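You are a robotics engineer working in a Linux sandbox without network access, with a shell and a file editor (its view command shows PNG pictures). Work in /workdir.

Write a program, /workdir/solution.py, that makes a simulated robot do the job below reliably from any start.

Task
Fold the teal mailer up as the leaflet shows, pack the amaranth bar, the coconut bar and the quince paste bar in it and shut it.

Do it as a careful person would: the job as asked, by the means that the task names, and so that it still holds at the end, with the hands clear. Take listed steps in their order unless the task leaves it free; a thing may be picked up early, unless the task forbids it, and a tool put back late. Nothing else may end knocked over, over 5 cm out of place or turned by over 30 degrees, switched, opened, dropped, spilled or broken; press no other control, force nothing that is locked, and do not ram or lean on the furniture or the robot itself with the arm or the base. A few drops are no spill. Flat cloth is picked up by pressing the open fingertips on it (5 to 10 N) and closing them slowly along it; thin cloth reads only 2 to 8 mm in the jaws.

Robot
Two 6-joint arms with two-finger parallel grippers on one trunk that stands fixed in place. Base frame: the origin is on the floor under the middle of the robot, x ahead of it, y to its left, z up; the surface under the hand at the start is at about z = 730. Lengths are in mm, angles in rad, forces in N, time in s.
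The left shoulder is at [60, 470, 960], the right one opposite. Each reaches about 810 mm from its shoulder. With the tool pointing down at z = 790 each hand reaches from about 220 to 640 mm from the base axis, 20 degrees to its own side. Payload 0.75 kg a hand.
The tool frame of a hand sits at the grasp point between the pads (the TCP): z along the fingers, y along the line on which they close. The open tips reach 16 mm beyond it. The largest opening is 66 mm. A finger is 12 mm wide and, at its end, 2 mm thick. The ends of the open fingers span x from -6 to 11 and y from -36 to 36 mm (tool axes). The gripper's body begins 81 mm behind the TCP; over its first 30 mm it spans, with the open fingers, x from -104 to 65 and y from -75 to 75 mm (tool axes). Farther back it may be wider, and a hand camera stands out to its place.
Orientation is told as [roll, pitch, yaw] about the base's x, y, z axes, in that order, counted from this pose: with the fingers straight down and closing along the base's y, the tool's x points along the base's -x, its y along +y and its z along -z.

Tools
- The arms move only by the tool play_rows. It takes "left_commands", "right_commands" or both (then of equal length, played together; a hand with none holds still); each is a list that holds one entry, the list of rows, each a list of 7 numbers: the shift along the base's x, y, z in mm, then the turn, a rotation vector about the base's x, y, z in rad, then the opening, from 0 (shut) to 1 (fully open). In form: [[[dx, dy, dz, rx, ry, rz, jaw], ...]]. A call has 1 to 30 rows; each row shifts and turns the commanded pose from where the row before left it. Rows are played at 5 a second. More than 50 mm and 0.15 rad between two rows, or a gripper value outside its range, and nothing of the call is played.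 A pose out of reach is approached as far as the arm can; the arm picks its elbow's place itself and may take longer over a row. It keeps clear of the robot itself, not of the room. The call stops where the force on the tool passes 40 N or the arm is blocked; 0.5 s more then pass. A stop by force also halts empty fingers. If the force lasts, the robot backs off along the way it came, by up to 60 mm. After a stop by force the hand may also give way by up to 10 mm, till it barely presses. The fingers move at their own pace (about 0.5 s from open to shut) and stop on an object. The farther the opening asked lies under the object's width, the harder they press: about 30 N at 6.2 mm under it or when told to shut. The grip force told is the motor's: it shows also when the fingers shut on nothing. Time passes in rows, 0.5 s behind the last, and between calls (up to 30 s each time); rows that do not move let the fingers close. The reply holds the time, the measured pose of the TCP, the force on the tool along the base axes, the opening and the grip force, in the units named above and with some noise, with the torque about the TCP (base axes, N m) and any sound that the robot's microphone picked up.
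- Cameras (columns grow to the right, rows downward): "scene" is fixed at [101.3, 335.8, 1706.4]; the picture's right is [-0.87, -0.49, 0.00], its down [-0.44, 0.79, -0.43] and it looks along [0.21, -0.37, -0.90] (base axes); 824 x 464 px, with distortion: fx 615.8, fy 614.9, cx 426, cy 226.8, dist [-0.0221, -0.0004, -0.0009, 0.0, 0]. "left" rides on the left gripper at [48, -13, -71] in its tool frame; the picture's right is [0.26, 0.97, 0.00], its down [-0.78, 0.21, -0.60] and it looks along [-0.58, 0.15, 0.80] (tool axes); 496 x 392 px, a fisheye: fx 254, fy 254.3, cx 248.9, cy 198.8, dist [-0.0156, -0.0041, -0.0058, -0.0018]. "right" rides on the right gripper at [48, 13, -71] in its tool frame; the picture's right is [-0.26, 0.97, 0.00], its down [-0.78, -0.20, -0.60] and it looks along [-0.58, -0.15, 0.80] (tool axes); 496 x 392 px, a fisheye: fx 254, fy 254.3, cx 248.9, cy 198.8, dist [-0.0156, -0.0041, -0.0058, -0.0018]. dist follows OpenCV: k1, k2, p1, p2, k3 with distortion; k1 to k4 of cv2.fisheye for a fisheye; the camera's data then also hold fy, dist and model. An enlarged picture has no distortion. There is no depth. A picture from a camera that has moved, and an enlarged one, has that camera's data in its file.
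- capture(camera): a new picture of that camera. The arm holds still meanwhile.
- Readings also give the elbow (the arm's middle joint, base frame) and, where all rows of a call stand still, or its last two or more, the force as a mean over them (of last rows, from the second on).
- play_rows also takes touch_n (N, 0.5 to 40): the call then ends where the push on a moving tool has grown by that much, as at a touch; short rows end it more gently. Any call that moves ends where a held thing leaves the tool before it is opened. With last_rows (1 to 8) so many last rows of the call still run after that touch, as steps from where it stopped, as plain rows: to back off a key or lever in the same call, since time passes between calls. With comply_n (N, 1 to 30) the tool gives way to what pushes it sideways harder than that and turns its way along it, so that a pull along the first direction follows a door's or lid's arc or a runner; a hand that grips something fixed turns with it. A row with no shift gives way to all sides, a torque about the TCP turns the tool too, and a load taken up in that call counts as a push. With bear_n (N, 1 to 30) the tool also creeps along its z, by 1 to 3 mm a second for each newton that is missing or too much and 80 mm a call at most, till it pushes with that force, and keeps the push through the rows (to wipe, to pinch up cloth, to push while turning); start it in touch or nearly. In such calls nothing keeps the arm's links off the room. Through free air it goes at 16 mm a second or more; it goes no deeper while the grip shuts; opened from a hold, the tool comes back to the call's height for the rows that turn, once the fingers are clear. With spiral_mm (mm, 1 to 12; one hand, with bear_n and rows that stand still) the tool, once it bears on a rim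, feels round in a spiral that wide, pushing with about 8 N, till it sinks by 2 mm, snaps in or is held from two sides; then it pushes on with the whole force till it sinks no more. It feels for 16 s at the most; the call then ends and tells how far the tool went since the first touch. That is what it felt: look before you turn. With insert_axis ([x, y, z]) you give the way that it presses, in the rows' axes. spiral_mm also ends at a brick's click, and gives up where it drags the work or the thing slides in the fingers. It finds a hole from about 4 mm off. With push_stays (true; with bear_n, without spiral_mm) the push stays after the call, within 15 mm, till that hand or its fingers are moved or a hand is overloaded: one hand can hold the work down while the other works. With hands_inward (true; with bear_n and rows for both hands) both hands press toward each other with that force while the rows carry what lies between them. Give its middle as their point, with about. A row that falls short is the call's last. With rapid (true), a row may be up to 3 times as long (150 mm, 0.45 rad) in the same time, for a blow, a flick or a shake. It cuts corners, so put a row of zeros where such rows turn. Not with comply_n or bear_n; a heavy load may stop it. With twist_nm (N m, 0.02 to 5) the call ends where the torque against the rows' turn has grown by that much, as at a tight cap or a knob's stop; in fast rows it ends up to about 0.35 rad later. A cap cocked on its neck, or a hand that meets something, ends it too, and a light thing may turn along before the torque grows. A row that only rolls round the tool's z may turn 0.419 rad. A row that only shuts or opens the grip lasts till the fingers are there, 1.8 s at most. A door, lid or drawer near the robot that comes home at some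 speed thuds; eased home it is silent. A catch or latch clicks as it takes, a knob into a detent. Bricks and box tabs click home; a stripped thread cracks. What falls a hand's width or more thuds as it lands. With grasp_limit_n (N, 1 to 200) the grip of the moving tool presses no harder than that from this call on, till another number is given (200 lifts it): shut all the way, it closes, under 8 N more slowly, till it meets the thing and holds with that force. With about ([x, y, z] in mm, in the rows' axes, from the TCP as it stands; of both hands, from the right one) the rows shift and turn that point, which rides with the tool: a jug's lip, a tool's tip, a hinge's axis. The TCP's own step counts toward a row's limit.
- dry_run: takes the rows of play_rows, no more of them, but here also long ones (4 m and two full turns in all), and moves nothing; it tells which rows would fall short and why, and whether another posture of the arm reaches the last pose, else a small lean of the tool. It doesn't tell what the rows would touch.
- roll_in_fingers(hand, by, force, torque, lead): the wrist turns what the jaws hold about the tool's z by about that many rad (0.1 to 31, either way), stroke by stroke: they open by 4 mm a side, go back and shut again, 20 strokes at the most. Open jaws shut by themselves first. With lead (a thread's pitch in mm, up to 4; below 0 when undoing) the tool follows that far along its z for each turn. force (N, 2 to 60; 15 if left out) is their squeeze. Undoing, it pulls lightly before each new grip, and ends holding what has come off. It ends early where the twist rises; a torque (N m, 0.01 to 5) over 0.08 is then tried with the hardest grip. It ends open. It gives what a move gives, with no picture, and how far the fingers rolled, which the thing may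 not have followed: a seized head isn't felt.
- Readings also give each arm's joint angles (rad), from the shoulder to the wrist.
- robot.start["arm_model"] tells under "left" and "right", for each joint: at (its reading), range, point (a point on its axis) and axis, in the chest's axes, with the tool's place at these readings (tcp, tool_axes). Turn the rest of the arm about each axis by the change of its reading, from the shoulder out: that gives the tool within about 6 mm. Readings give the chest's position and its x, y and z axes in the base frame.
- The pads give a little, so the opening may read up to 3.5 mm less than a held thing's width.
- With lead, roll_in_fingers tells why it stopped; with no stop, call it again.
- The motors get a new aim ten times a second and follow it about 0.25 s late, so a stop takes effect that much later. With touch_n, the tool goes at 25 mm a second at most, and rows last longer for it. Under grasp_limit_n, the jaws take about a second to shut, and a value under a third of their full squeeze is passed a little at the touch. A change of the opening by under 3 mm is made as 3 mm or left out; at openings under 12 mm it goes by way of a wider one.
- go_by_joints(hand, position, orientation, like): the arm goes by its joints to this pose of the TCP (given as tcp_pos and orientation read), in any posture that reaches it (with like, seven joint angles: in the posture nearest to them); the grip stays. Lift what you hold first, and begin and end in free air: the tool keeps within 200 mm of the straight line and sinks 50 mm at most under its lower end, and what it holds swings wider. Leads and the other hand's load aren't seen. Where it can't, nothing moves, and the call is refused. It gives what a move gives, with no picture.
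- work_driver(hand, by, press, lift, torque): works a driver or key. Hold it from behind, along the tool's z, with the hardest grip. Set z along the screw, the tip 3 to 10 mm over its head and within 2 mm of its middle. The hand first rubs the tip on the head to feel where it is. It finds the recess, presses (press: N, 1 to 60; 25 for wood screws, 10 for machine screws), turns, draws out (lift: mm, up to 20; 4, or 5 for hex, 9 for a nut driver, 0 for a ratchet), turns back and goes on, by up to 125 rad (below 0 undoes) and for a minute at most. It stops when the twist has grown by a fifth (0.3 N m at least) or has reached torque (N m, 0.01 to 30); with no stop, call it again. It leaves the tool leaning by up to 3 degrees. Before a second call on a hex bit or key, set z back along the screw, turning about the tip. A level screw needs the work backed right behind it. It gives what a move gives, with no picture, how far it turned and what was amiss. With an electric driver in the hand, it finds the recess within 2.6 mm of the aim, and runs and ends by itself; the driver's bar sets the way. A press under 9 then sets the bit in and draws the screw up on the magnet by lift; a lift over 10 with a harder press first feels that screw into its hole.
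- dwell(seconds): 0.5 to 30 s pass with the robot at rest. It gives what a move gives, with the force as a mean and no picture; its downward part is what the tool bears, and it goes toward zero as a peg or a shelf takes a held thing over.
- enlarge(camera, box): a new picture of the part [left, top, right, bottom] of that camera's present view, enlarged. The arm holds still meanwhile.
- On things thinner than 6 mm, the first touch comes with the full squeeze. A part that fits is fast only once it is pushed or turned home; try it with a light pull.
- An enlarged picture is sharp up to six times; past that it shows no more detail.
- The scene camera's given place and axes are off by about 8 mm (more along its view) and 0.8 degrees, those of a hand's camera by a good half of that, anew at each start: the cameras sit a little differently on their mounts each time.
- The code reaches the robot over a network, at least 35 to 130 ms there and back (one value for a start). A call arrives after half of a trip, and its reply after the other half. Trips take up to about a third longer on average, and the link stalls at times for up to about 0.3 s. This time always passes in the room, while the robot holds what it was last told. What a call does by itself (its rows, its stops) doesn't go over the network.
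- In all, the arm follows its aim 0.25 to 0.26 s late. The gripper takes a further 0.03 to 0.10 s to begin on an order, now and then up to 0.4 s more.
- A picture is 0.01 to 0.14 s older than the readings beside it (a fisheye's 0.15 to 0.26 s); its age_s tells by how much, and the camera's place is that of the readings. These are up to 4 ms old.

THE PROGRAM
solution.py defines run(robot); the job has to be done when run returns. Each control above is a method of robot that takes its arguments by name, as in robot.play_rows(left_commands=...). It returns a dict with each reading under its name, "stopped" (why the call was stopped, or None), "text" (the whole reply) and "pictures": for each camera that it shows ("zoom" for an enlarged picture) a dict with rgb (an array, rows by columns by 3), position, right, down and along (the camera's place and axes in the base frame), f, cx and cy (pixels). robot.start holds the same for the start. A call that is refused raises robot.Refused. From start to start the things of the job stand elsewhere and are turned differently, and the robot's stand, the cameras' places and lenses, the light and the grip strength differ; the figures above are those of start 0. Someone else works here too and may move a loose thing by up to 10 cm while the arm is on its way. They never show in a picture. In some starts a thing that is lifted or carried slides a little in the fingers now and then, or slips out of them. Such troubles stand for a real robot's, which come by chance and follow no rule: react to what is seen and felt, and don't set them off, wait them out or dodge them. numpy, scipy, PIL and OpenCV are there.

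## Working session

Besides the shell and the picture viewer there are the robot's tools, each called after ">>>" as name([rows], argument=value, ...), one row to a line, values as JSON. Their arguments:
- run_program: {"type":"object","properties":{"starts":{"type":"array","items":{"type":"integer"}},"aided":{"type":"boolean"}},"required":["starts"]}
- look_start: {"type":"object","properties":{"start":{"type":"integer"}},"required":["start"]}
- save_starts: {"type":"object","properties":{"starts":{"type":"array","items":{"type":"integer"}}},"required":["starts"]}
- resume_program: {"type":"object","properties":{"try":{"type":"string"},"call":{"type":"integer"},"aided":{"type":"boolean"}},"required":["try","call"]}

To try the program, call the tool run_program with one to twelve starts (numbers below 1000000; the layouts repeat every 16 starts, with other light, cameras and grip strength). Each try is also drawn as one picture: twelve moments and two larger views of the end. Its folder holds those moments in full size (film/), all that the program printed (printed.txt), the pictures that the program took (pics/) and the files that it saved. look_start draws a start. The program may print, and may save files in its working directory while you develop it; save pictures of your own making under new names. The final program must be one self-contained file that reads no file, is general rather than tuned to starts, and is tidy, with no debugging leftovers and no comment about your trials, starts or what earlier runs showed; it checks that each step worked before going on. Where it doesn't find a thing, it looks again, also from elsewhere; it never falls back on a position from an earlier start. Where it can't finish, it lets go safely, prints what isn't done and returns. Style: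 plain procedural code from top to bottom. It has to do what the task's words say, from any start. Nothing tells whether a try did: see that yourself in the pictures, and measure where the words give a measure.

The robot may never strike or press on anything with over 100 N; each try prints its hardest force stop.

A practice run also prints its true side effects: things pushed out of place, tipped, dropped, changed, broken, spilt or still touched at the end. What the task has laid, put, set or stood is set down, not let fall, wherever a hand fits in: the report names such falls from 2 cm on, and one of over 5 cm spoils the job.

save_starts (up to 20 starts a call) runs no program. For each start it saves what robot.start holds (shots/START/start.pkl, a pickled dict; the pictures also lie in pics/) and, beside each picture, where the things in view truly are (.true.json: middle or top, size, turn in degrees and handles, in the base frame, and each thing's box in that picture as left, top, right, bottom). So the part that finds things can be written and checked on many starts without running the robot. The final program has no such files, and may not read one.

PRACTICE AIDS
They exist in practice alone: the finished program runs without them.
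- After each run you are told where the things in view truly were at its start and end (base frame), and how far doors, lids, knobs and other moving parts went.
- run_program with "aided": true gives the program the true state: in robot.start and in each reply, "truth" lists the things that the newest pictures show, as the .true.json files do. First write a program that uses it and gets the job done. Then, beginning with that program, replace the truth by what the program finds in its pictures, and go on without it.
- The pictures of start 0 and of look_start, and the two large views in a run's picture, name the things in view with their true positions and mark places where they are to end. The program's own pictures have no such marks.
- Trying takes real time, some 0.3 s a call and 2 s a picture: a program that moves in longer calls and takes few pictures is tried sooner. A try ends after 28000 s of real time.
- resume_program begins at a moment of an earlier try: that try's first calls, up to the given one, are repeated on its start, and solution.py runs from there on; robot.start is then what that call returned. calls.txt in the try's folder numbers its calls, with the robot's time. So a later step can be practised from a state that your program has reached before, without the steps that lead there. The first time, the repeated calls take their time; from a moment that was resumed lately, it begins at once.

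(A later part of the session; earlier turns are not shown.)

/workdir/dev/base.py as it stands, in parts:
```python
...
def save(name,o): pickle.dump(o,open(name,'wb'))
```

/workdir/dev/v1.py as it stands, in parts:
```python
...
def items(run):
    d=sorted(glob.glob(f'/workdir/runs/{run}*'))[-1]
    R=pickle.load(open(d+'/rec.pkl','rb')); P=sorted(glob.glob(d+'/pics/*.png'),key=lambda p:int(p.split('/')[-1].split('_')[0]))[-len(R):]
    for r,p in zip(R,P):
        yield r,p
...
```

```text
truly, parts that move: teal mailer left lid wing turns from 90 (shut) to 0 (open) degrees: 0 at the start, 0 to 152.7 on the way, 91.2 at the end; teal mailer left back ear turns from 90 (shut) to 0 (open) degrees: 0 at the start, -7.8 to 155 on the way, 90.1 at the end; teal mailer front wall turns from 90 (shut) to 0 (open) degrees: 0 at the start, 0 to 138.5 on the way, 89.1 at the end; teal mailer back wall turns from 90 (shut) to 0 (open) degrees: -0 at the start, -0 to 94.2 on the way, 90.2 at the end; teal mailer left inner wall turns from 90 (shut) to 0 (open) degrees: -0 at the start, -0 to 109.5 on the way, 97.4 at the end; teal mailer right outer wall turns from 90 (shut) to 0 (open) degrees: -0 at the start, -0 to 90.5 on the way, 89.6 at the end; teal mailer right front ear turns from 90 (shut) to 0 (open) degrees: -0 at the start, -7.6 to 153.9 on the way, 89.4 at the end; teal mailer left wall top turns from 90 (shut) to 0 (open) degrees: -0 at the start, -0.1 to 94.3 on the way, 81.8 at the end
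pack the first bar: the coconut bar has been moved

start 211: the program ran to its end; ended at 1335 s after 606 calls; force stops 0; side effects: none; picture: runs/083_start211/film.png
truly, at the start (base frame, mm): teal mailer middle [348.0, -111.0, 731.0], turned -68.0 degrees; amaranth bar middle [469.0, 162.0, 738.0], turned -83.0 degrees; teal mailer inside top [352.0, -110.0, 733.0], turned -68.0 degrees; coconut bar middle [371.0, 143.0, 738.0], turned 134.0 degrees; quince paste bar middle [570.0, 153.0, 738.0], turned 21.0 degrees; teal mailer left lid wing middle [462.0, 36.0, 731.0], turned to 0.0 degrees (shut 90.0, open 0.0); teal mailer left inner wall middle [281.0, 54.0, 731.0], turned to -0.0 degrees (shut 90.0, open 0.0); teal mailer left back ear middle [383.0, 14.0, 731.0], turned to 0.0 degrees (shut 90.0, open 0.0); teal mailer left wall top middle [293.0, 24.0, 731.0], turned to -0.0 degrees (shut 90.0, open 0.0); teal mailer front wall middle [274.0, -142.0, 731.0], turned to 0.0 degrees (shut 90.0, open 0.0); teal mailer right front ear middle [314.0, -236.0, 731.0], turned to -0.0 degrees (shut 90.0, open 0.0); teal mailer left outer wall middle [306.0, -6.0, 731.0], turned to -0.0 degrees (shut 90.0, open 0.0); teal mailer right outer wall middle [391.0, -216.0, 731.0], turned to -0.0 degrees (shut 90.0, open 0.0); teal mailer back wall middle [424.0, -80.0, 731.0], turned to -0.0 degrees (shut 90.0, open 0.0); teal mailer left front ear middle [236.0, -46.0, 731.0], turned to -0.0 degrees (shut 90.0, open 0.0); teal mailer right wall top middle [404.0, -246.0, 731.0], turned to -0.0 degrees (shut 90.0, open 0.0)
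truly, at the end (base frame, mm): teal mailer middle [371.0, -49.0, 731.0], turned -91.0 degrees; amaranth bar middle [374.0, -54.0, 757.0], turned -87.0 degrees; teal mailer inside top [375.0, -49.0, 733.0], turned -91.0 degrees; coconut bar middle [374.0, -53.0, 773.0], turned 94.0 degrees; quince paste bar middle [373.0, -54.0, 741.0], turned -87.0 degrees; folded t-shirt middle [383.0, -435.0, 761.0], turned -89.0 degrees; teal mailer right lid wing middle [396.0, -118.0, 839.0], turned to 98.3 degrees (shut 90.0, open 0.0); folded t-shirt middle [375.0, -443.0, 740.0], turned -91.0 degrees; teal mailer right wall top middle [369.0, -129.0, 791.0], turned to 81.7 degrees (shut 90.0, open 0.0); teal mailer left lid wing middle [398.0, 20.0, 839.0], turned to 97.6 degrees (shut 90.0, open 0.0); teal mailer right outer wall middle [369.0, -132.0, 761.0], turned to 89.6 degrees (shut 90.0, open 0.0); teal mailer tuck flap middle [389.0, -49.0, 893.0], turned to 77.9 degrees (shut 90.0, open 0.0); teal mailer right front ear middle [340.0, -128.0, 760.0], turned to 89.4 degrees (shut 90.0, open 0.0); teal mailer right inner wall middle [370.0, -125.0, 763.0], turned to 97.5 degrees (shut 90.0, open 0.0); teal mailer left wall top middle [372.0, 32.0, 791.0], turned to 83.3 degrees (shut 90.0, open 0.0); teal mailer lid middle [418.0, -49.0, 840.0], turned to 4.2 degrees (shut 90.0, open 0.0)
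truly, parts that move: teal mailer left lid wing turns from 90 (shut) to 0 (open) degrees: 0 at the start, 0 to 163.9 on the way, 97.6 at the end; teal mailer left inner wall turns from 90 (shut) to 0 (open) degrees: -0 at the start, -0 to 109.4 on the way, 96 at the end; teal mailer left back ear turns from 90 (shut) to 0 (open) degrees: 0 at the start, -7.2 to 151.3 on the way, 89.4 at the end; teal mailer left wall top turns from 90 (shut) to 0 (open) degrees: -0 at the start, -0.7 to 93.1 on the way, 83.3 at the end; teal mailer front wall turns from 90 (shut) to 0 (open) degrees: 0 at the start, 0 to 139.8 on the way, 89.5 at the end; teal mailer right front ear turns from 90 (shut) to 0 (open) degrees: -0 at the start, -10.3 to 142.1 on the way, 89.4 at the end; teal mailer left outer wall turns from 90 (shut) to 0 (open) degrees: -0 at the start, -0.1 to 90.5 on the way, 89.6 at the end; teal mailer right outer wall turns from 90 (shut) to 0 (open) degrees: -0 at the start, -0 to 90.5 on the way, 89.6 at the end
shut the lid: the right camera does not see the mailer as it should lie
shut the lid: the left camera does not see the mailer as it should lie
shut the lid: the right camera does not see the mailer as it should lie
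shut the lid: the right camera does not see the mailer as it should lie
shut the lid: the left camera does not see the mailer as it should lie
Not done: shut the lid
```

View /workdir/runs/083_start211/film.png

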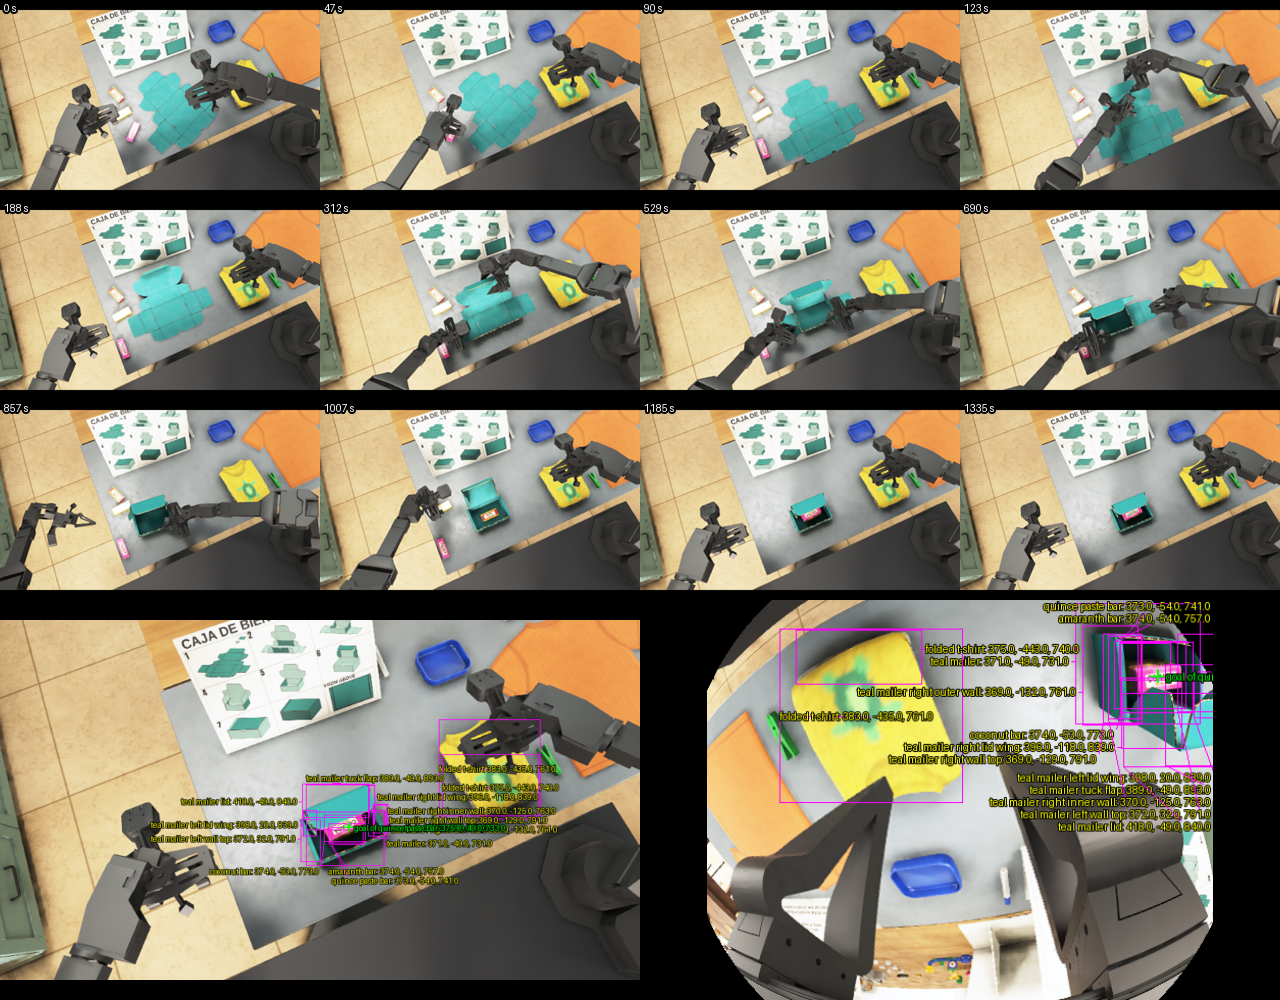

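```bash
cd /workdir; ls runs/083_start211; ls runs/083_start211/pics | tail -40; tail -75 runs/083_start211/calls.txt | cut -c1-170; cat dev/pic.py
```

```text
calls.txt
film
film.png
pics
printed.txt
solution.py
546_left.json
546_left.png
551_right.json
551_right.png
556_right.json
556_right.png
565_scene.json
565_scene.png
566_zoom.json
566_zoom.png
570_left.json
570_left.png
582_right.json
582_right.png
592_left.json
592_left.png
600_scene.json
600_scene.png
601_zoom.json
601_zoom.png
605_left.json
605_left.png
611_right.json
611_right.png
620_scene.json
620_scene.png
621_zoom.json
621_zoom.png
625_left.json
625_left.png
630_right.json
630_right.png
639_scene.json
639_scene.png
640_zoom.json
640_zoom.png
644_right.json
644_right.png
656_left.json
656_left.png
532 1162.3 s play_rows
533 1163.7 s play_rows
534 1165.9 s play_rows
535 1167.9 s play_rows
536 1171.3 s play_rows
537 1172.4 s play_rows
538 1172.7 s capture
539 1174.6 s go_by_joints
540 1175.5 s go_by_joints
541 1177.3 s play_rows
542 1178.7 s play_rows
543 1185.4 s play_rows
544 1186.2 s play_rows
545 1186.3 s capture
546 1186.7 s enlarge
547 1187.8 s play_rows
548 1196.8 s play_rows
549 1197.8 s play_rows
550 1198.2 s capture
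551 1200.6 s play_rows
552 1201.4 s play_rows
553 1203.0 s play_rows
554 1206.5 s play_rows
555 1207.7 s play_rows
556 1208.1 s capture
557 1213.6 s go_by_joints
558 1214.4 s go_by_joints
559 1216.4 s play_rows
560 1220.3 s play_rows
561 1226.9 s play_rows
562 1231.6 s play_rows
563 1238.0 s play_rows
564 1238.9 s play_rows
565 1239.0 s capture
566 1239.4 s enlarge
567 1240.3 s play_rows
568 1249.5 s play_rows
569 1250.5 s play_rows
570 1250.8 s capture
571 1253.3 s play_rows
572 1255.1 s play_rows
573 1258.6 s play_rows
574 1259.8 s play_rows
575 1260.2 s capture
576 1266.0 s go_by_joints
577 1266.8 s go_by_joints
578 1268.5 s play_rows
579 1272.1 s play_rows
580 1278.7 s play_rows
581 1283.4 s play_rows
582 1289.8 s play_rows
583 1290.6 s play_rows
584 1290.8 s capture
585 1291.2 s enlarge
586 1292.3 s play_rows
587 1300.6 s play_rows
588 1301.9 s play_rows
589 1302.2 s capture
590 1304.6 s play_rows
591 1306.0 s play_rows
592 1306.8 s play_rows
593 1308.1 s play_rows
594 1309.3 s play_rows
595 1310.5 s play_rows
596 1311.9 s play_rows
597 1313.8 s play_rows
598 1315.8 s play_rows
599 1321.0 s play_rows
600 1322.0 s play_rows
601 1322.4 s capture
602 1324.3 s go_by_joints
603 1325.1 s go_by_joints
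604 1326.9 s play_rows
605 1328.3 s play_rows
606 1335.0 s play_rows
# usage: pic.py RUN cols width n n n ...   (my call numbers)
import sys,glob,pickle
from PIL import Image, ImageDraw
run=sorted(glob.glob(f'/workdir/runs/{sys.argv[1]}*'))[-1]; cols=int(sys.argv[2]); w=int(sys.argv[3])
R=pickle.load(open(run+'/rec.pkl','rb')); P=sorted(glob.glob(run+'/pics/*.png'),key=lambda f:int(f.split('/')[-1].split('_')[0])); P=P[len(P)-len(R):]
M={r['n']:p for r,p in zip(R,P)}
fs=[(n,M[n]) for n in map(int,sys.argv[4:])]
ims=[Image.open(f).convert('RGB') for _,f in fs]; ims=[i.resize((w,round(i.height*w/i.width)),Image.LANCZOS) for i in ims]
h=max(i.height for i in ims); W=Image.new('RGB',(w*cols,h*((len(ims)+cols-1)//cols)))
for k,(i,(n,f)) in enumerate(zip(ims,fs)):
    ImageDraw.Draw(i).text((3,3),f'{n} '+f.split('/')[-1][:-4],fill=(255,0,0),font_size=14); W.paste(i,(k%cols*w,k//cols*h))
W.save('/tmp/a.png'); print(W.size)
```

```bash
cd /workdir; cat > dev/pic2.py <<'EOF'
# usage: pic2.py RUN cols width first last  (file numbers)
import sys,glob
from PIL import Image, ImageDraw
run=sorted(glob.glob(f'/workdir/runs/{sys.argv[1]}*'))[-1]; cols=int(sys.argv[2]); w=int(sys.argv[3])
num=lambda f:int(f.split('/')[-1].split('_')[0])
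P=sorted(glob.glob(run+'/pics/*.png'),key=num)
if len(sys.argv)==6 and sys.argv[5].startswith('+'): fs=[f for f in P if num(f)>=int(sys.argv[4])][:int(sys.argv[5])]
else: fs=[f for f in P if str(num(f)) in sys.argv[4:]]
ims=[Image.open(f).convert('RGB') for f in fs]; ims=[i.resize((w,round(i.height*w/i.width)),Image.LANCZOS) for i in ims]
h=max(i.height for i in ims); W=Image.new('RGB',(w*cols,h*((len(ims)+cols-1)//cols)))
for k,(i,f) in enumerate(zip(ims,fs)):
    ImageDraw.Draw(i).text((3,3),f.split('/')[-1][:-4],fill=(255,0,0),font_size=14); W.paste(i,(k%cols*w,k//cols*h))
W.save('/tmp/a.png'); print(W.size)
EOF
ls runs/083_start211/pics | grep png | tail -22 | tr '\n' ' '; sed -n 515,540p runs/083_start211/calls.txt | tr '\n' ';'; python3 dev/pic2.py 083_start211 4 400 540 +12
```

```text
527_left.png 542_left.png 546_left.png 551_right.png 556_right.png 565_scene.png 566_zoom.png 570_left.png 582_right.png 592_left.png 600_scene.png 601_zoom.png 605_left.png 611_right.png 620_scene.png 621_zoom.png 625_left.png 630_right.png 639_scene.png 640_zoom.png 644_right.png 656_left.png 515 1136.1 s play_rows;516 1136.5 s capture;517 1138.6 s play_rows;518 1140.0 s play_rows;519 1140.9 s play_rows;520 1142.7 s play_rows;521 1143.9 s play_rows;522 1145.2 s play_rows;523 1146.6 s play_rows;524 1148.4 s play_rows;525 1150.4 s play_rows;526 1154.2 s play_rows;527 1155.6 s play_rows;528 1156.0 s capture;529 1158.3 s play_rows;530 1159.8 s play_rows;531 1161.0 s play_rows;532 1162.3 s play_rows;533 1163.7 s play_rows;534 1165.9 s play_rows;535 1167.9 s play_rows;536 1171.3 s play_rows;537 1172.4 s play_rows;538 1172.7 s capture;539 1174.6 s go_by_joints;540 1175.5 s go_by_joints;(1600, 948)
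```

View /tmp/a.png

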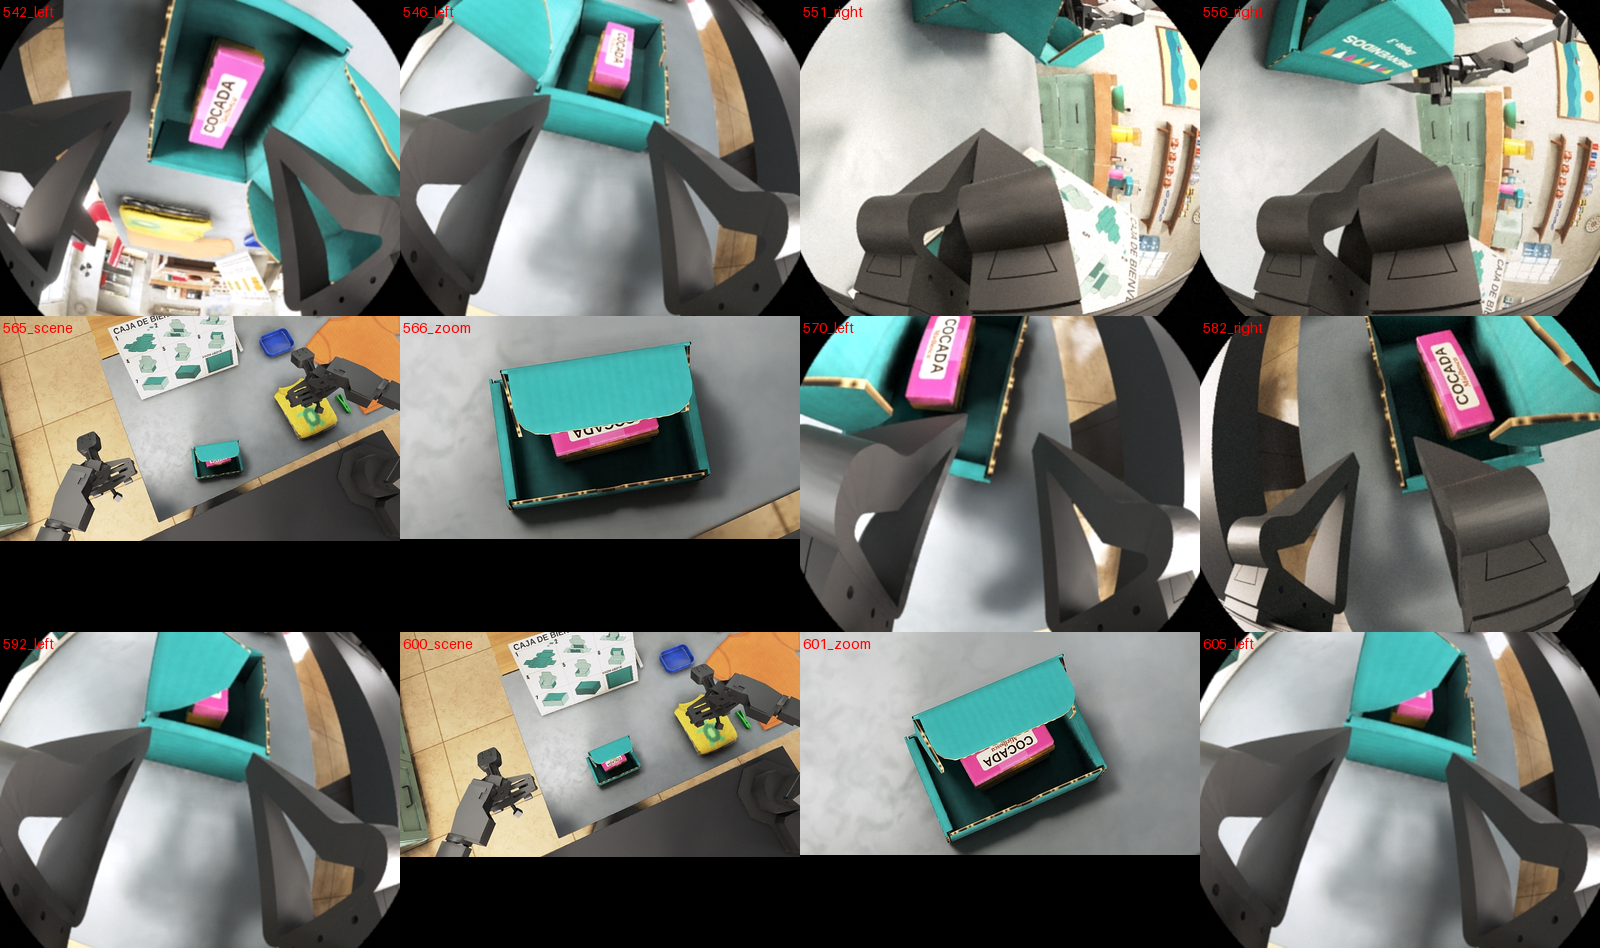

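```bash
cd /workdir; ls runs/083_start200/pics | grep png | tail -82 | tr '\n' ' '; sed -n '500,600p' runs/083_start200/calls.txt | grep -n 'capture\|go_by\|enl' | tr '\n' ';'; python3 dev/pic2.py 083_start200 5 320 520 +25
```

```text
507_left.png 509_left.png 524_left.png 528_left.png 531_left.png 533_left.png 535_left.png 537_left.png 550_left.png 554_left.png 558_left.png 560_left.png 562_left.png 564_left.png 577_left.png 579_left.png 581_left.png 583_left.png 597_left.png 599_left.png 601_left.png 603_left.png 621_scene.png 622_zoom.png 626_left.png 629_left.png 631_left.png 633_left.png 635_left.png 648_left.png 650_left.png 652_left.png 654_left.png 667_left.png 669_left.png 671_left.png 673_left.png 690_scene.png 691_zoom.png 695_left.png 698_left.png 700_left.png 702_left.png 704_left.png 716_left.png 718_left.png 720_left.png 722_left.png 736_left.png 738_left.png 740_left.png 742_left.png 759_scene.png 760_zoom.png 764_left.png 767_left.png 769_left.png 771_left.png 773_left.png 786_left.png 788_left.png 790_left.png 792_left.png 805_left.png 808_left.png 810_left.png 812_left.png 828_scene.png 829_zoom.png 833_left.png 836_left.png 838_left.png 840_left.png 842_left.png 855_left.png 857_left.png 859_left.png 861_left.png 874_left.png 876_left.png 879_left.png 881_left.png 1:500 1098.5 s capture;4:503 1102.7 s capture;6:505 1105.2 s capture;8:507 1109.6 s capture;10:509 1112.2 s capture;23:522 1131.3 s capture;25:524 1133.7 s capture;27:526 1138.1 s capture;29:528 1141.3 s capture;42:541 1161.1 s capture;44:543 1163.3 s capture;46:545 1167.9 s capture;48:547 1171.0 s capture;60:559 1186.7 s go_by_joints;61:560 1187.6 s go_by_joints;66:565 1194.0 s capture;67:566 1194.4 s enlarge;71:570 1204.5 s capture;74:573 1210.1 s capture;76:575 1212.4 s capture;78:577 1216.8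 s capture;80:579 1219.8 s capture;93:592 1238.7 s capture;95:594 1241.0 s capture;97:596 1245.4 s capture;99:598 1248.3 s capture;(1600, 1265)
```

View /tmp/a.png

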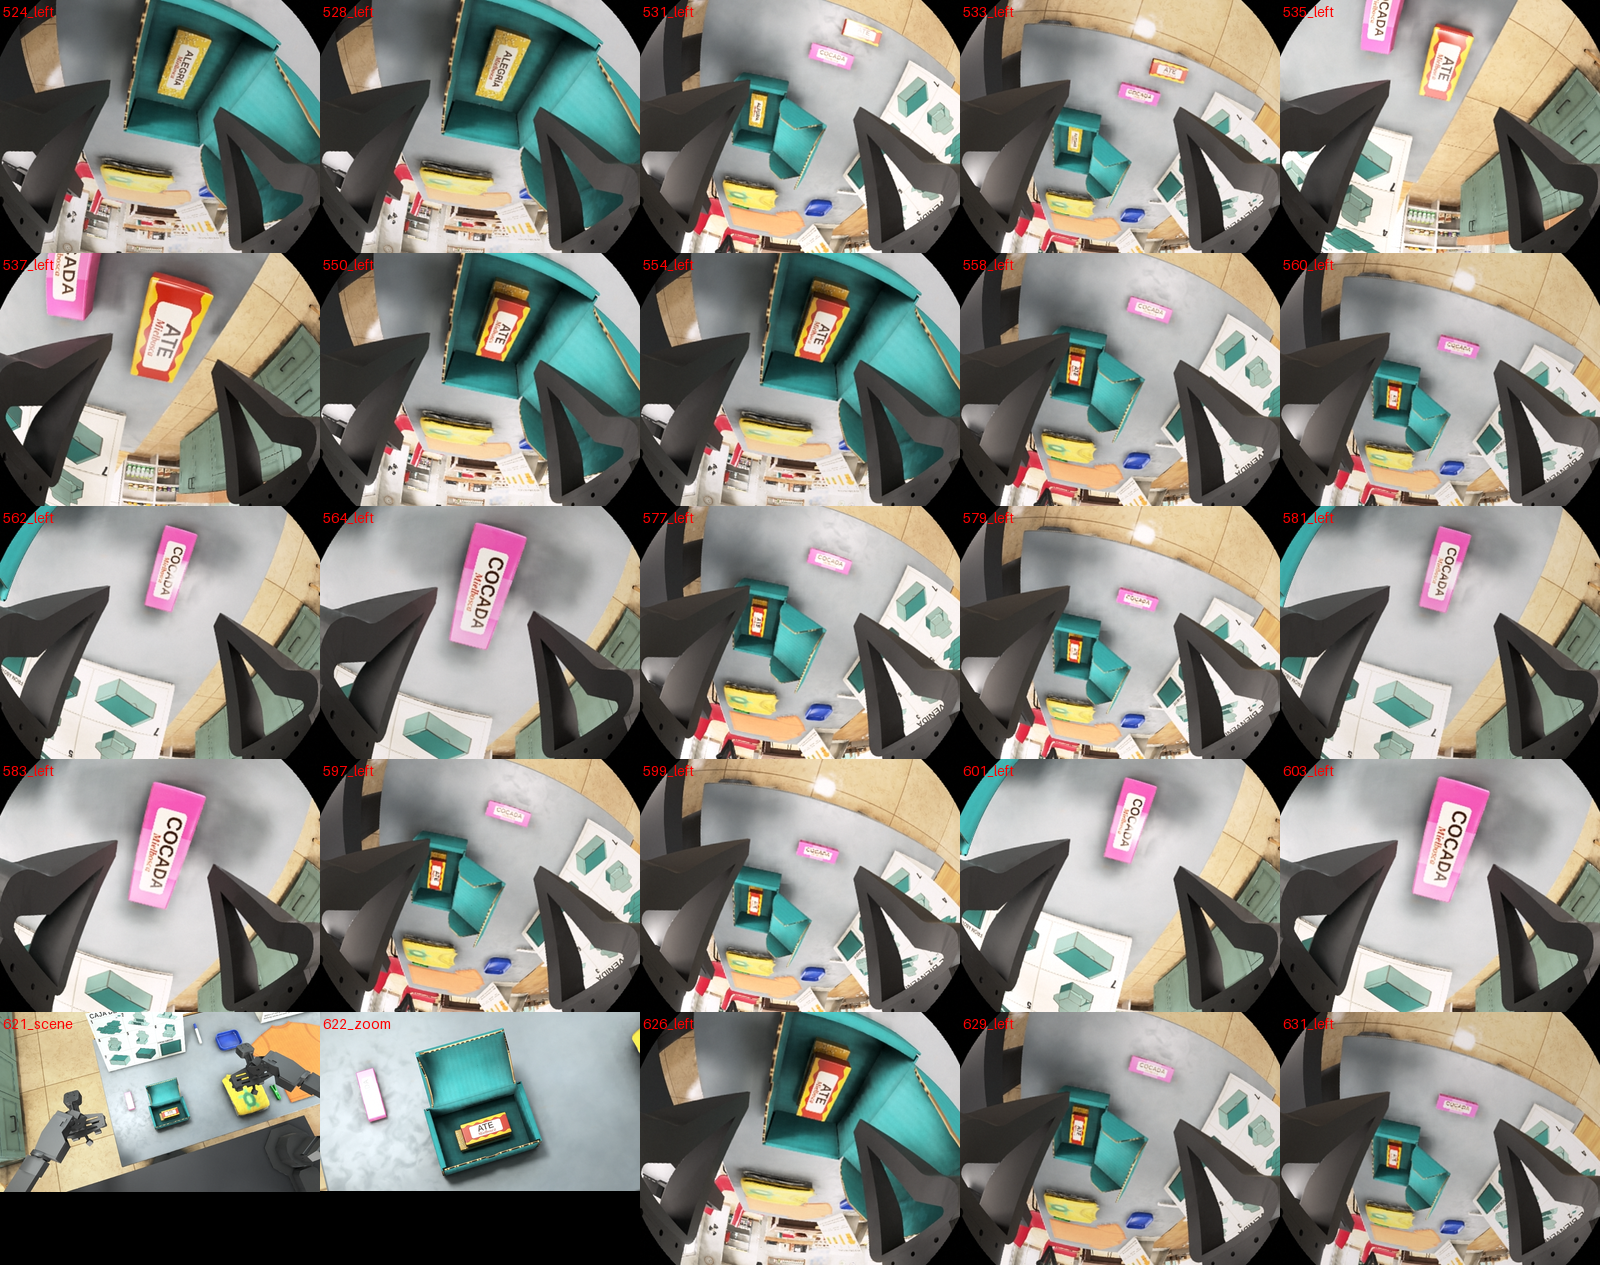

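```bash
cd /workdir; for d in runs/082_*; do echo $d; sed -n '/STEP 22/,$p' $d/log.txt | grep 'look\|tipped\|AMISS' | cut -c1-150 | head -7; done
```

```text
runs/082_start163
[557 t=1094]  look l 127 0.95 [2 6 3] (379,-34,-89,t0)  | err 
[563 t=1101]  look r 111 0.98 [ 3 -4 -1] (379,-34,-89,t0) Linner=93 | err Linner=5 Ltop=-5
[566 t=1110]   tipped lid=70 (379,-34,-89,t0) tip [ 41 -14  85] miss [1 4 1] F [-1  2  3] w 0.0
[569 t=1114]  look r 197 0.97 [ 0 -1  0] (379,-34,-89,t0) lid=30 back=91 | err Linner=5 Ltop=-5
[572 t=1119]  look r 110 0.96 [0 1 0] (379,-34,-89,t0)  | err Linner=5 Ltop=-5
[602 t=1182]  look r 264 0.98 [-1  0  1] (378,-34,-89,t0)  | err Linner=5 Ltop=-5
runs/082_start174
[610 t=1154]  look l 120 0.95 [1 1 0] (372,-31,-88,t0)  | err 
[616 t=1161]  look r 111 0.97 [3 2 0] (372,-31,-88,t0)  | err 
[619 t=1170]   tipped lid=69 (372,-31,-88,t0) tip [ 40 -13  87] miss [0 4 2] F [1 3 3] w 0.0
[622 t=1174]  look r 195 0.91 [ 0 -1  1] (372,-31,-88,t0) back=91 lid=30 | err 
[625 t=1179]  look r 120 0.91 [-1  1  1] (372,-31,-88,t0)  | err 
[655 t=1241]  look r 238 0.99 [ 0 -1  1] (372,-31,-88,t0)  | err 
runs/082_start177
[654 t=1206]  look l 123 0.97 [2 1 2] (382,-33,-90,t0)  | err 
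[660 t=1212]  look r 109 0.99 [2 2 0] (382,-33,-90,t0) front=89 | err 
[663 t=1221]   tipped lid=69 (382,-33,-90,t0) tip [ 39 -14  86] miss [-1  3  2] F [1 3 3] w 0.0
[666 t=1225]  look r 190 0.93 [-1  1  1] (382,-33,-90,t0) back=91 lid=30 | err 
[669 t=1230]  look r 112 0.84 [-1 -1  1] (382,-33,-90,t0)  | err 
[699 t=1292]  look r 269 0.99 [-2 -1  0] (380,-34,-90,t0)  | err 
runs/082_start180
[560 t=1082]  look l 106 0.95 [1 0 0] (376,-36,-90,t0)  | err 
[566 t=1089]  look r 111 0.98 [1 4 1] (376,-36,-90,t0)  | err 
[569 t=1097]   tipped lid=70 (376,-36,-89,t0) tip [ 41 -14  85] miss [1 3 0] F [0 3 2] w 0.0
[572 t=1101]  look r 202 0.98 [ 0 -1  1] (376,-36,-89,t0) back=91 lid=32 | err 
[575 t=1106]  look r 131 0.93 [-1  0  1] (376,-36,-89,t0)  | err 
[605 t=1168]  look r 257 0.98 [0 0 1] (375,-37,-89,t0)  | err 
runs/082_start181
[594 t=1100]  look l 112 0.96 [-1  3  1] (374,-36,-89,t0)  | err 
[599 t=1106]  look r 111 0.96 [3 0 1] (374,-36,-89,t0)  | err 
[602 t=1115]   tipped lid=70 (374,-36,-89,t0) tip [ 40 -16  85] miss [0 2 1] F [0 2 3] w 0.0
[605 t=1118]  look r 189 0.9 [ 0 -1  2] (374,-36,-89,t0) back=91 lid=31 | err 
[608 t=1124]  look r 137 0.9 [ 0 -1  1] (374,-36,-89,t0)  | err 
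[638 t=1184]  look r 270 0.97 [ 1 -1  0] (374,-37,-89,t0)  | err 
runs/082_start182
[571 t=1085]  look l 121 0.97 [1 3 2] (380,-31,-89,t0)  | err 
[577 t=1092]  look r 105 0.95 [3 0 1] (380,-31,-89,t0)  | err 
[580 t=1101]   tipped lid=71 (380,-31,-89,t0) tip [ 40 -14  85] miss [0 4 1] F [0 3 3] w 0.0
[583 t=1105]  look r 193 0.92 [-1  0  2] (380,-31,-89,t0) back=91 lid=30 | err 
[586 t=1110]  look r 108 0.92 [ 3 -1  1] (380,-31,-89,t0)  | err 
[616 t=1170]  look r 218 0.97 [-5 -2  0] (379,-32,-89,t0)  | err 
runs/082_start185
[623 t=1129]  look l 121 0.96 [1 2 2] (377,-35,-90,t0)  | err 
[629 t=1136]  look r 109 0.99 [ 1 -2  1] (377,-35,-90,t0)  | err 
[632 t=1145]   tipped lid=70 (377,-35,-90,t0) tip [ 40 -15  86] miss [0 3 2] F [1 3 3] w 0.0
[635 t=1148]  look r 202 0.97 [-1 -1  1] (377,-35,-90,t0) back=91 lid=30 | err 
[638 t=1154]  look r 119 0.93 [4 0 1] (377,-35,-90,t0)  | err Rwing=7
[668 t=1213]  look r 257 0.98 [-4  1  0] (376,-35,-90,t0)  | err Rwing=7
runs/082_start187
[564 t=1106]  look l 116 0.97 [3 2 1] (379,-30,-90,t0)  | err 
[570 t=1113]  look r 114 1.0 [ 2  2 -1] (379,-30,-90,t0)  | err Linner=14 Ltop=-14
[573 t=1122]   tipped lid=70 (379,-30,-90,t0) tip [ 39 -16  85] miss [-1  2  0] F [-1  3  3] w 0.0
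[576 t=1126]  look r 204 0.98 [0 0 0] (379,-30,-90,t0) back=91 lid=30 | err Linner=14 Ltop=-14
[579 t=1131]  look r 113 0.95 [-1  1  0] (379,-30,-90,t0)  | err Linner=14 Ltop=-14
[609 t=1194]  look r 262 0.98 [-1  1  1] (378,-29,-90,t0)  | err Linner=14 Ltop=-14
runs/082_start188
[558 t=1115]  look l 120 0.96 [1 3 1] (380,-32,-89,t0)  | err 
[564 t=1122]  look r 100 0.99 [2 2 1] (380,-32,-89,t0)  | err 
[567 t=1131]   tipped lid=71 (380,-32,-89,t0) tip [ 40 -17  85] miss [0 1 1] F [0 3 3] w 0.0
[570 t=1135]  look r 198 0.99 [0 0 2] (380,-32,-89,t0) back=91 lid=32 | err 
[573 t=1140]  look r 96 0.99 [-1  0  0] (380,-32,-89,t0)  | err 
[603 t=1203]  look r 243 0.98 [2 0 0] (378,-32,-89,t0)  | err 
runs/082_start189
[613 t=1192]  look l 118 0.94 [ 2 -1  1] (371,-38,-89,t0)  | err 
[618 t=1199]  look r 102 0.95 [ 1  4 -1] (371,-38,-89,t0)  | err 
[621 t=1208]   tipped lid=68 (371,-38,-89,t0) tip [ 39 -13  87] miss [-1  4  3] F [0 2 3] w 0.0
[624 t=1211]  look r 193 0.96 [-1 -1  1] (371,-38,-89,t0) back=91 LBear=91 lid=28 | err 
[627 t=1217]  look r 64 0.63 [-3  4  2] (371,-38,-89,t0)  | err lid=-5
[627 t=1217]  look r 63 0.58 [4 5 6] (371,-38,-89,t0)  | err 
[627 t=1217]  look r 65 0.65 [-5  5  3] (371,-38,-89,t0)  | err lid=-7
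runs/082_start191
[562 t=1059]  look l 112 0.97 [0 0 1] (377,-35,-89,t0)  | err 
[568 t=1066]  look r 111 0.99 [1 4 1] (377,-35,-89,t0)  | err 
[571 t=1075]   tipped lid=70 (377,-35,-89,t0) tip [ 41 -15  86] miss [1 3 2] F [0 2 3] w 0.0
[574 t=1078]  look r 194 0.9 [-1 -1  2] (377,-35,-89,t0) back=91 lid=30 | err 
[577 t=1083]  look r 128 0.96 [-1  0  1] (377,-35,-89,t0)  | err 
[607 t=1144]  look r 262 0.98 [ 0 -1  0] (377,-35,-89,t0)  | err 
runs/082_start43
[576 t=1117]  look l 120 0.97 [2 0 1] (383,-30,-90,t0)  | err 
[582 t=1124]  look r 111 0.98 [ 2  3 -1] (383,-30,-90,t0)  | err 
[585 t=1133]   tipped lid=72 (383,-30,-90,t0) tip [ 42 -17  83] miss [2 1 0] F [-1  2  3] w 0.0
[588 t=1137]  look r 209 0.98 [0 0 0] (383,-30,-90,t0) back=91 lid=31 | err 
[591 t=1142]  look r 118 0.91 [-1  0  0] (383,-30,-90,t0)  | err 
[621 t=1204]  look r 259 0.98 [0 1 0] (382,-30,-90,t0)  | err 
```

```bash
cd /workdir; for s in 201 202; do ls runs/083_start$s/pics | grep png | tail -13 | tr '\n' ' '; echo; done; python3 - <<'EOF'
import glob
from PIL import Image, ImageDraw
num=lambda f:int(f.split('/')[-1].split('_')[0])
fs=[]
for s,n in ((201,10),(202,15)):
    fs+=sorted(glob.glob(f'/workdir/runs/083_start{s}/pics/*.png'),key=num)[-n:]
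w=320;cols=5
ims=[Image.open(f).convert('RGB') for f in fs]; ims=[i.resize((w,round(i.height*w/i.width)),Image.LANCZOS) for i in ims]
h=max(i.height for i in ims); W=Image.new('RGB',(w*cols,h*((len(ims)+cols-1)//cols)))
for k,(i,f) in enumerate(zip(ims,fs)):
    ImageDraw.Draw(i).text((3,3),f.split('/')[-3][-3:]+' '+f.split('/')[-1][:-4],fill=(255,0,0),font_size=14); W.paste(i,(k%cols*w,k//cols*h))
W.save('/tmp/a.png')
EOF
```

```text
590_left.png 595_left.png 599_right.png 604_right.png 612_scene.png 613_zoom.png 617_left.png 629_right.png 639_left.png 644_right.png 650_right.png 653_right.png 671_right.png 
619_left.png 621_left.png 623_left.png 638_left.png 642_left.png 647_right.png 652_right.png 655_right.png 672_scene.png 673_zoom.png 677_left.png 683_right.png 702_right.png 
```

View /tmp/a.png

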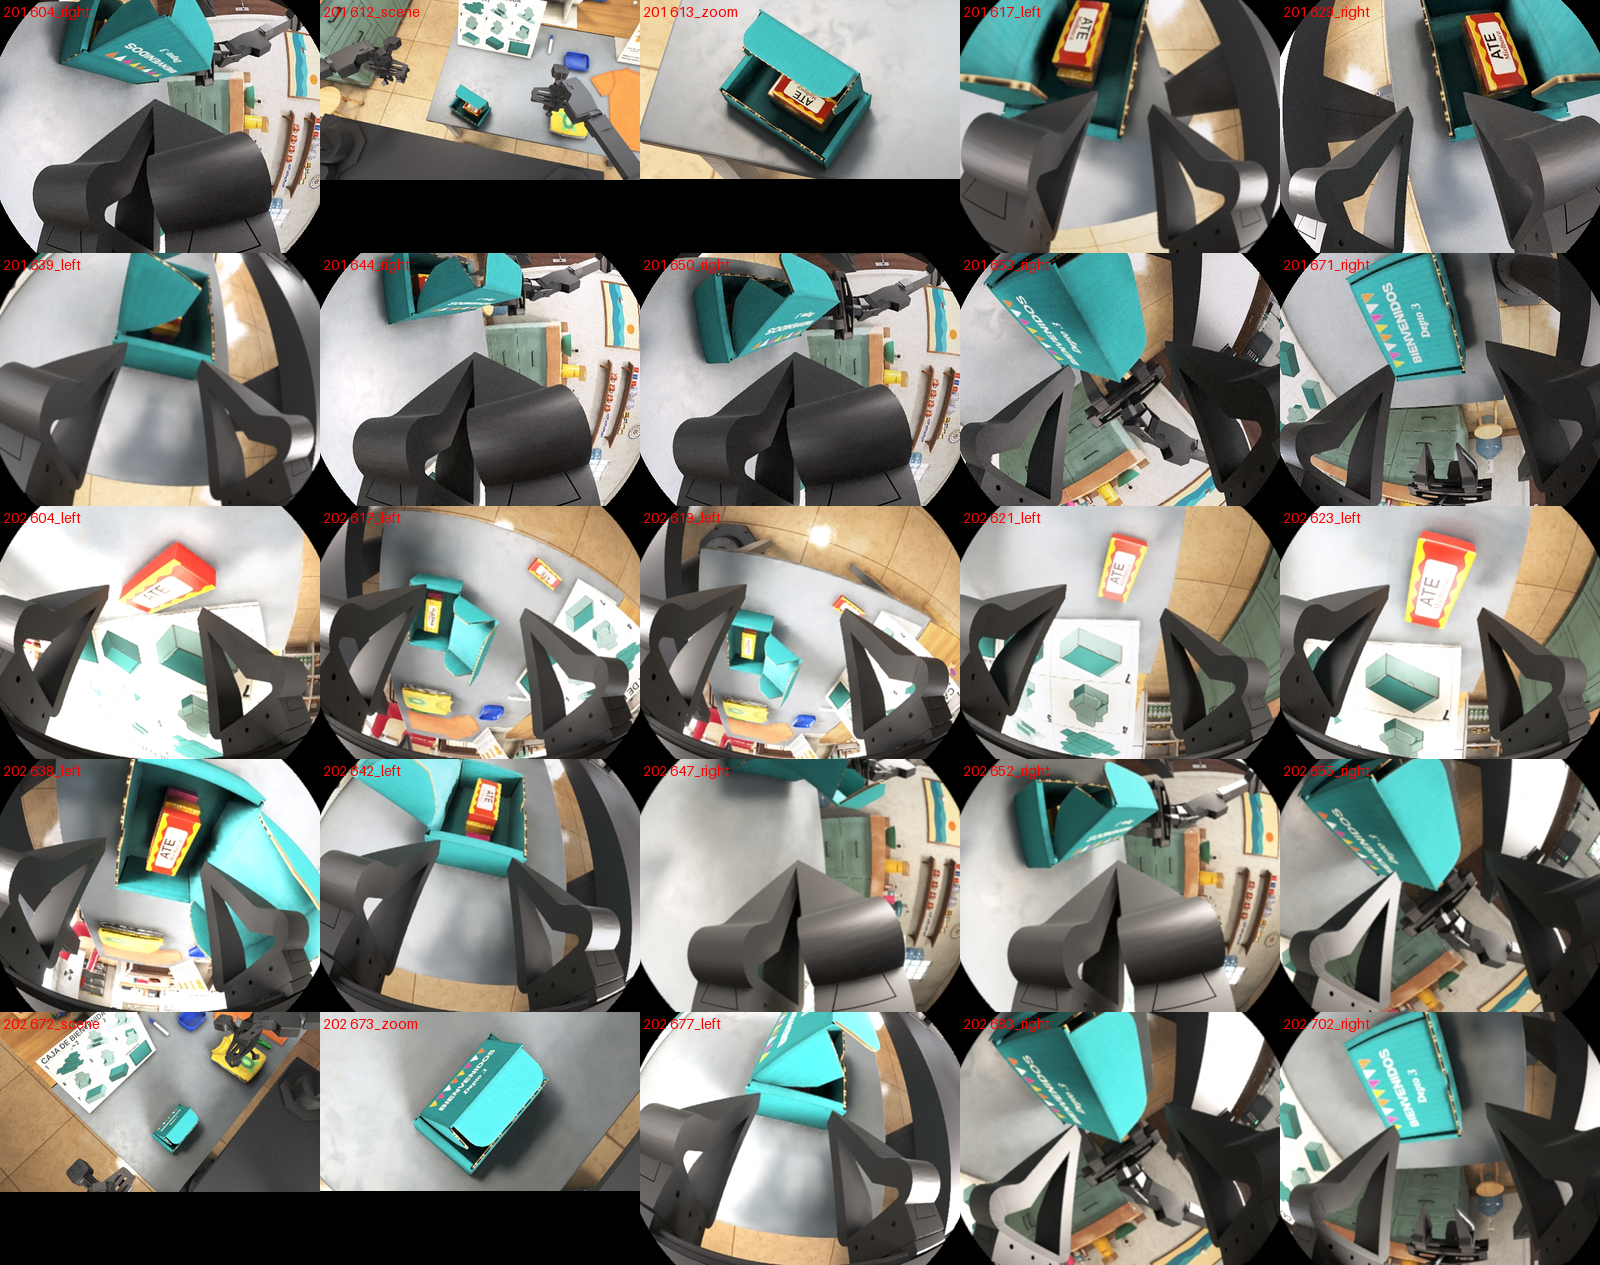

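```bash
cd /workdir; python3 - <<'EOF'
import glob
num=lambda f:int(f.split('/')[-1].split('_')[0])
for s in (211,201,202):
    P=sorted(glob.glob(f'/workdir/runs/083_start{s}/pics/*.png'),key=num)
    C=[l.split() for l in open(f'/workdir/runs/083_start{s}/calls.txt')]
    caps=[c for c in C if c[-1] in('capture','enlarge')]
    m={c[0]:p.split('/')[-1] for c,p in zip(caps[::-1],P[::-1])}
    first={211:'546_left.png',201:'595_left.png',202:'642_left.png'}[s]
    k=[int(a) for a,b in m.items() if b==first][0]
    print(s, '; '.join(f'{c[0]} {c[1]} {m.get(c[0],c[-1])}' for c in C[k-1:k+32]))
EOF
cat > solution.py <<'EOF'
import numpy as np
def run(robot):
    r = robot.start
    for k in ('left_tcp_pos','left_orientation','left_ft_force','left_width','right_tcp_pos','right_ft_force'): print(k, r[k])
    seen = {}
    for cam in ('left', 'right', 'scene'):
        r = robot.capture(camera=cam)
        for t in r.get('truth') or []: seen[t['name']] = t
    for n, t in seen.items():
        if 'mailer' in n: print(n[12:], np.round(t['centre']), t.get('yaw'), t.get('tilt'), t.get('now'))
    b = seen['teal mailer']['box'] if 'box' in seen['teal mailer'] else None
    print(seen['teal mailer'])
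    robot.enlarge(camera='scene', box=[350, 220, 530, 321])
EOF
```

```text
211 493 1082.6 546_left.png; 494 1084.3 play_rows; 495 1085.2 play_rows; 496 1087.1 play_rows; 497 1089.5 play_rows; 498 1089.9 551_right.png; 499 1092.4 play_rows; 500 1098.3 play_rows; 501 1100.1 play_rows; 502 1101.5 play_rows; 503 1101.9 556_right.png; 504 1107.3 go_by_joints; 505 1108.2 go_by_joints; 506 1109.8 play_rows; 507 1113.0 play_rows; 508 1118.3 play_rows; 509 1124.9 play_rows; 510 1125.8 play_rows; 511 1125.9 565_scene.png; 512 1126.3 566_zoom.png; 513 1127.2 play_rows; 514 1134.9 play_rows; 515 1136.1 play_rows; 516 1136.5 570_left.png; 517 1138.6 play_rows; 518 1140.0 play_rows; 519 1140.9 play_rows; 520 1142.7 play_rows; 521 1143.9 play_rows; 522 1145.2 play_rows; 523 1146.6 play_rows; 524 1148.4 play_rows; 525 1150.4 play_rows
201 542 1120.5 595_left.png; 543 1122.2 play_rows; 544 1124.0 play_rows; 545 1126.6 play_rows; 546 1126.9 599_right.png; 547 1129.3 play_rows; 548 1135.1 play_rows; 549 1136.9 play_rows; 550 1138.3 play_rows; 551 1138.6 604_right.png; 552 1144.0 go_by_joints; 553 1144.8 go_by_joints; 554 1146.3 play_rows; 555 1149.5 play_rows; 556 1154.7 play_rows; 557 1161.3 play_rows; 558 1162.1 play_rows; 559 1162.1 612_scene.png; 560 1162.5 613_zoom.png; 561 1163.4 play_rows; 562 1170.8 play_rows; 563 1172.0 play_rows; 564 1172.3 617_left.png; 565 1174.5 play_rows; 566 1175.9 play_rows; 567 1176.7 play_rows; 568 1178.7 play_rows; 569 1179.8 play_rows; 570 1181.0 play_rows; 571 1182.4 play_rows; 572 1184.2 play_rows; 573 1186.1 play_rows; 574 1189.9 play_rows
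202 587 1234.2 642_left.png; 588 1235.9 play_rows; 589 1236.7 play_rows; 590 1238.3 play_rows; 591 1240.7 play_rows; 592 1241.0 647_right.png; 593 1243.4 play_rows; 594 1249.4 play_rows; 595 1251.2 play_rows; 596 1252.8 play_rows; 597 1253.1 652_right.png; 598 1260.1 play_rows; 599 1261.3 play_rows; 600 1261.6 655_right.png; 601 1267.1 play_rows; 602 1269.1 play_rows; 603 1271.1 play_rows; 604 1273.1 play_rows; 605 1275.0 play_rows; 606 1276.3 go_by_joints; 607 1277.1 go_by_joints; 608 1278.9 play_rows; 609 1282.1 play_rows; 610 1283.4 play_rows; 611 1285.2 play_rows; 612 1291.9 play_rows; 613 1295.3 play_rows; 614 1301.9 play_rows; 615 1302.7 play_rows; 616 1302.7 672_scene.png; 617 1303.1 673_zoom.png; 618 1304.0 play_rows; 619 1313.2 play_rows
```

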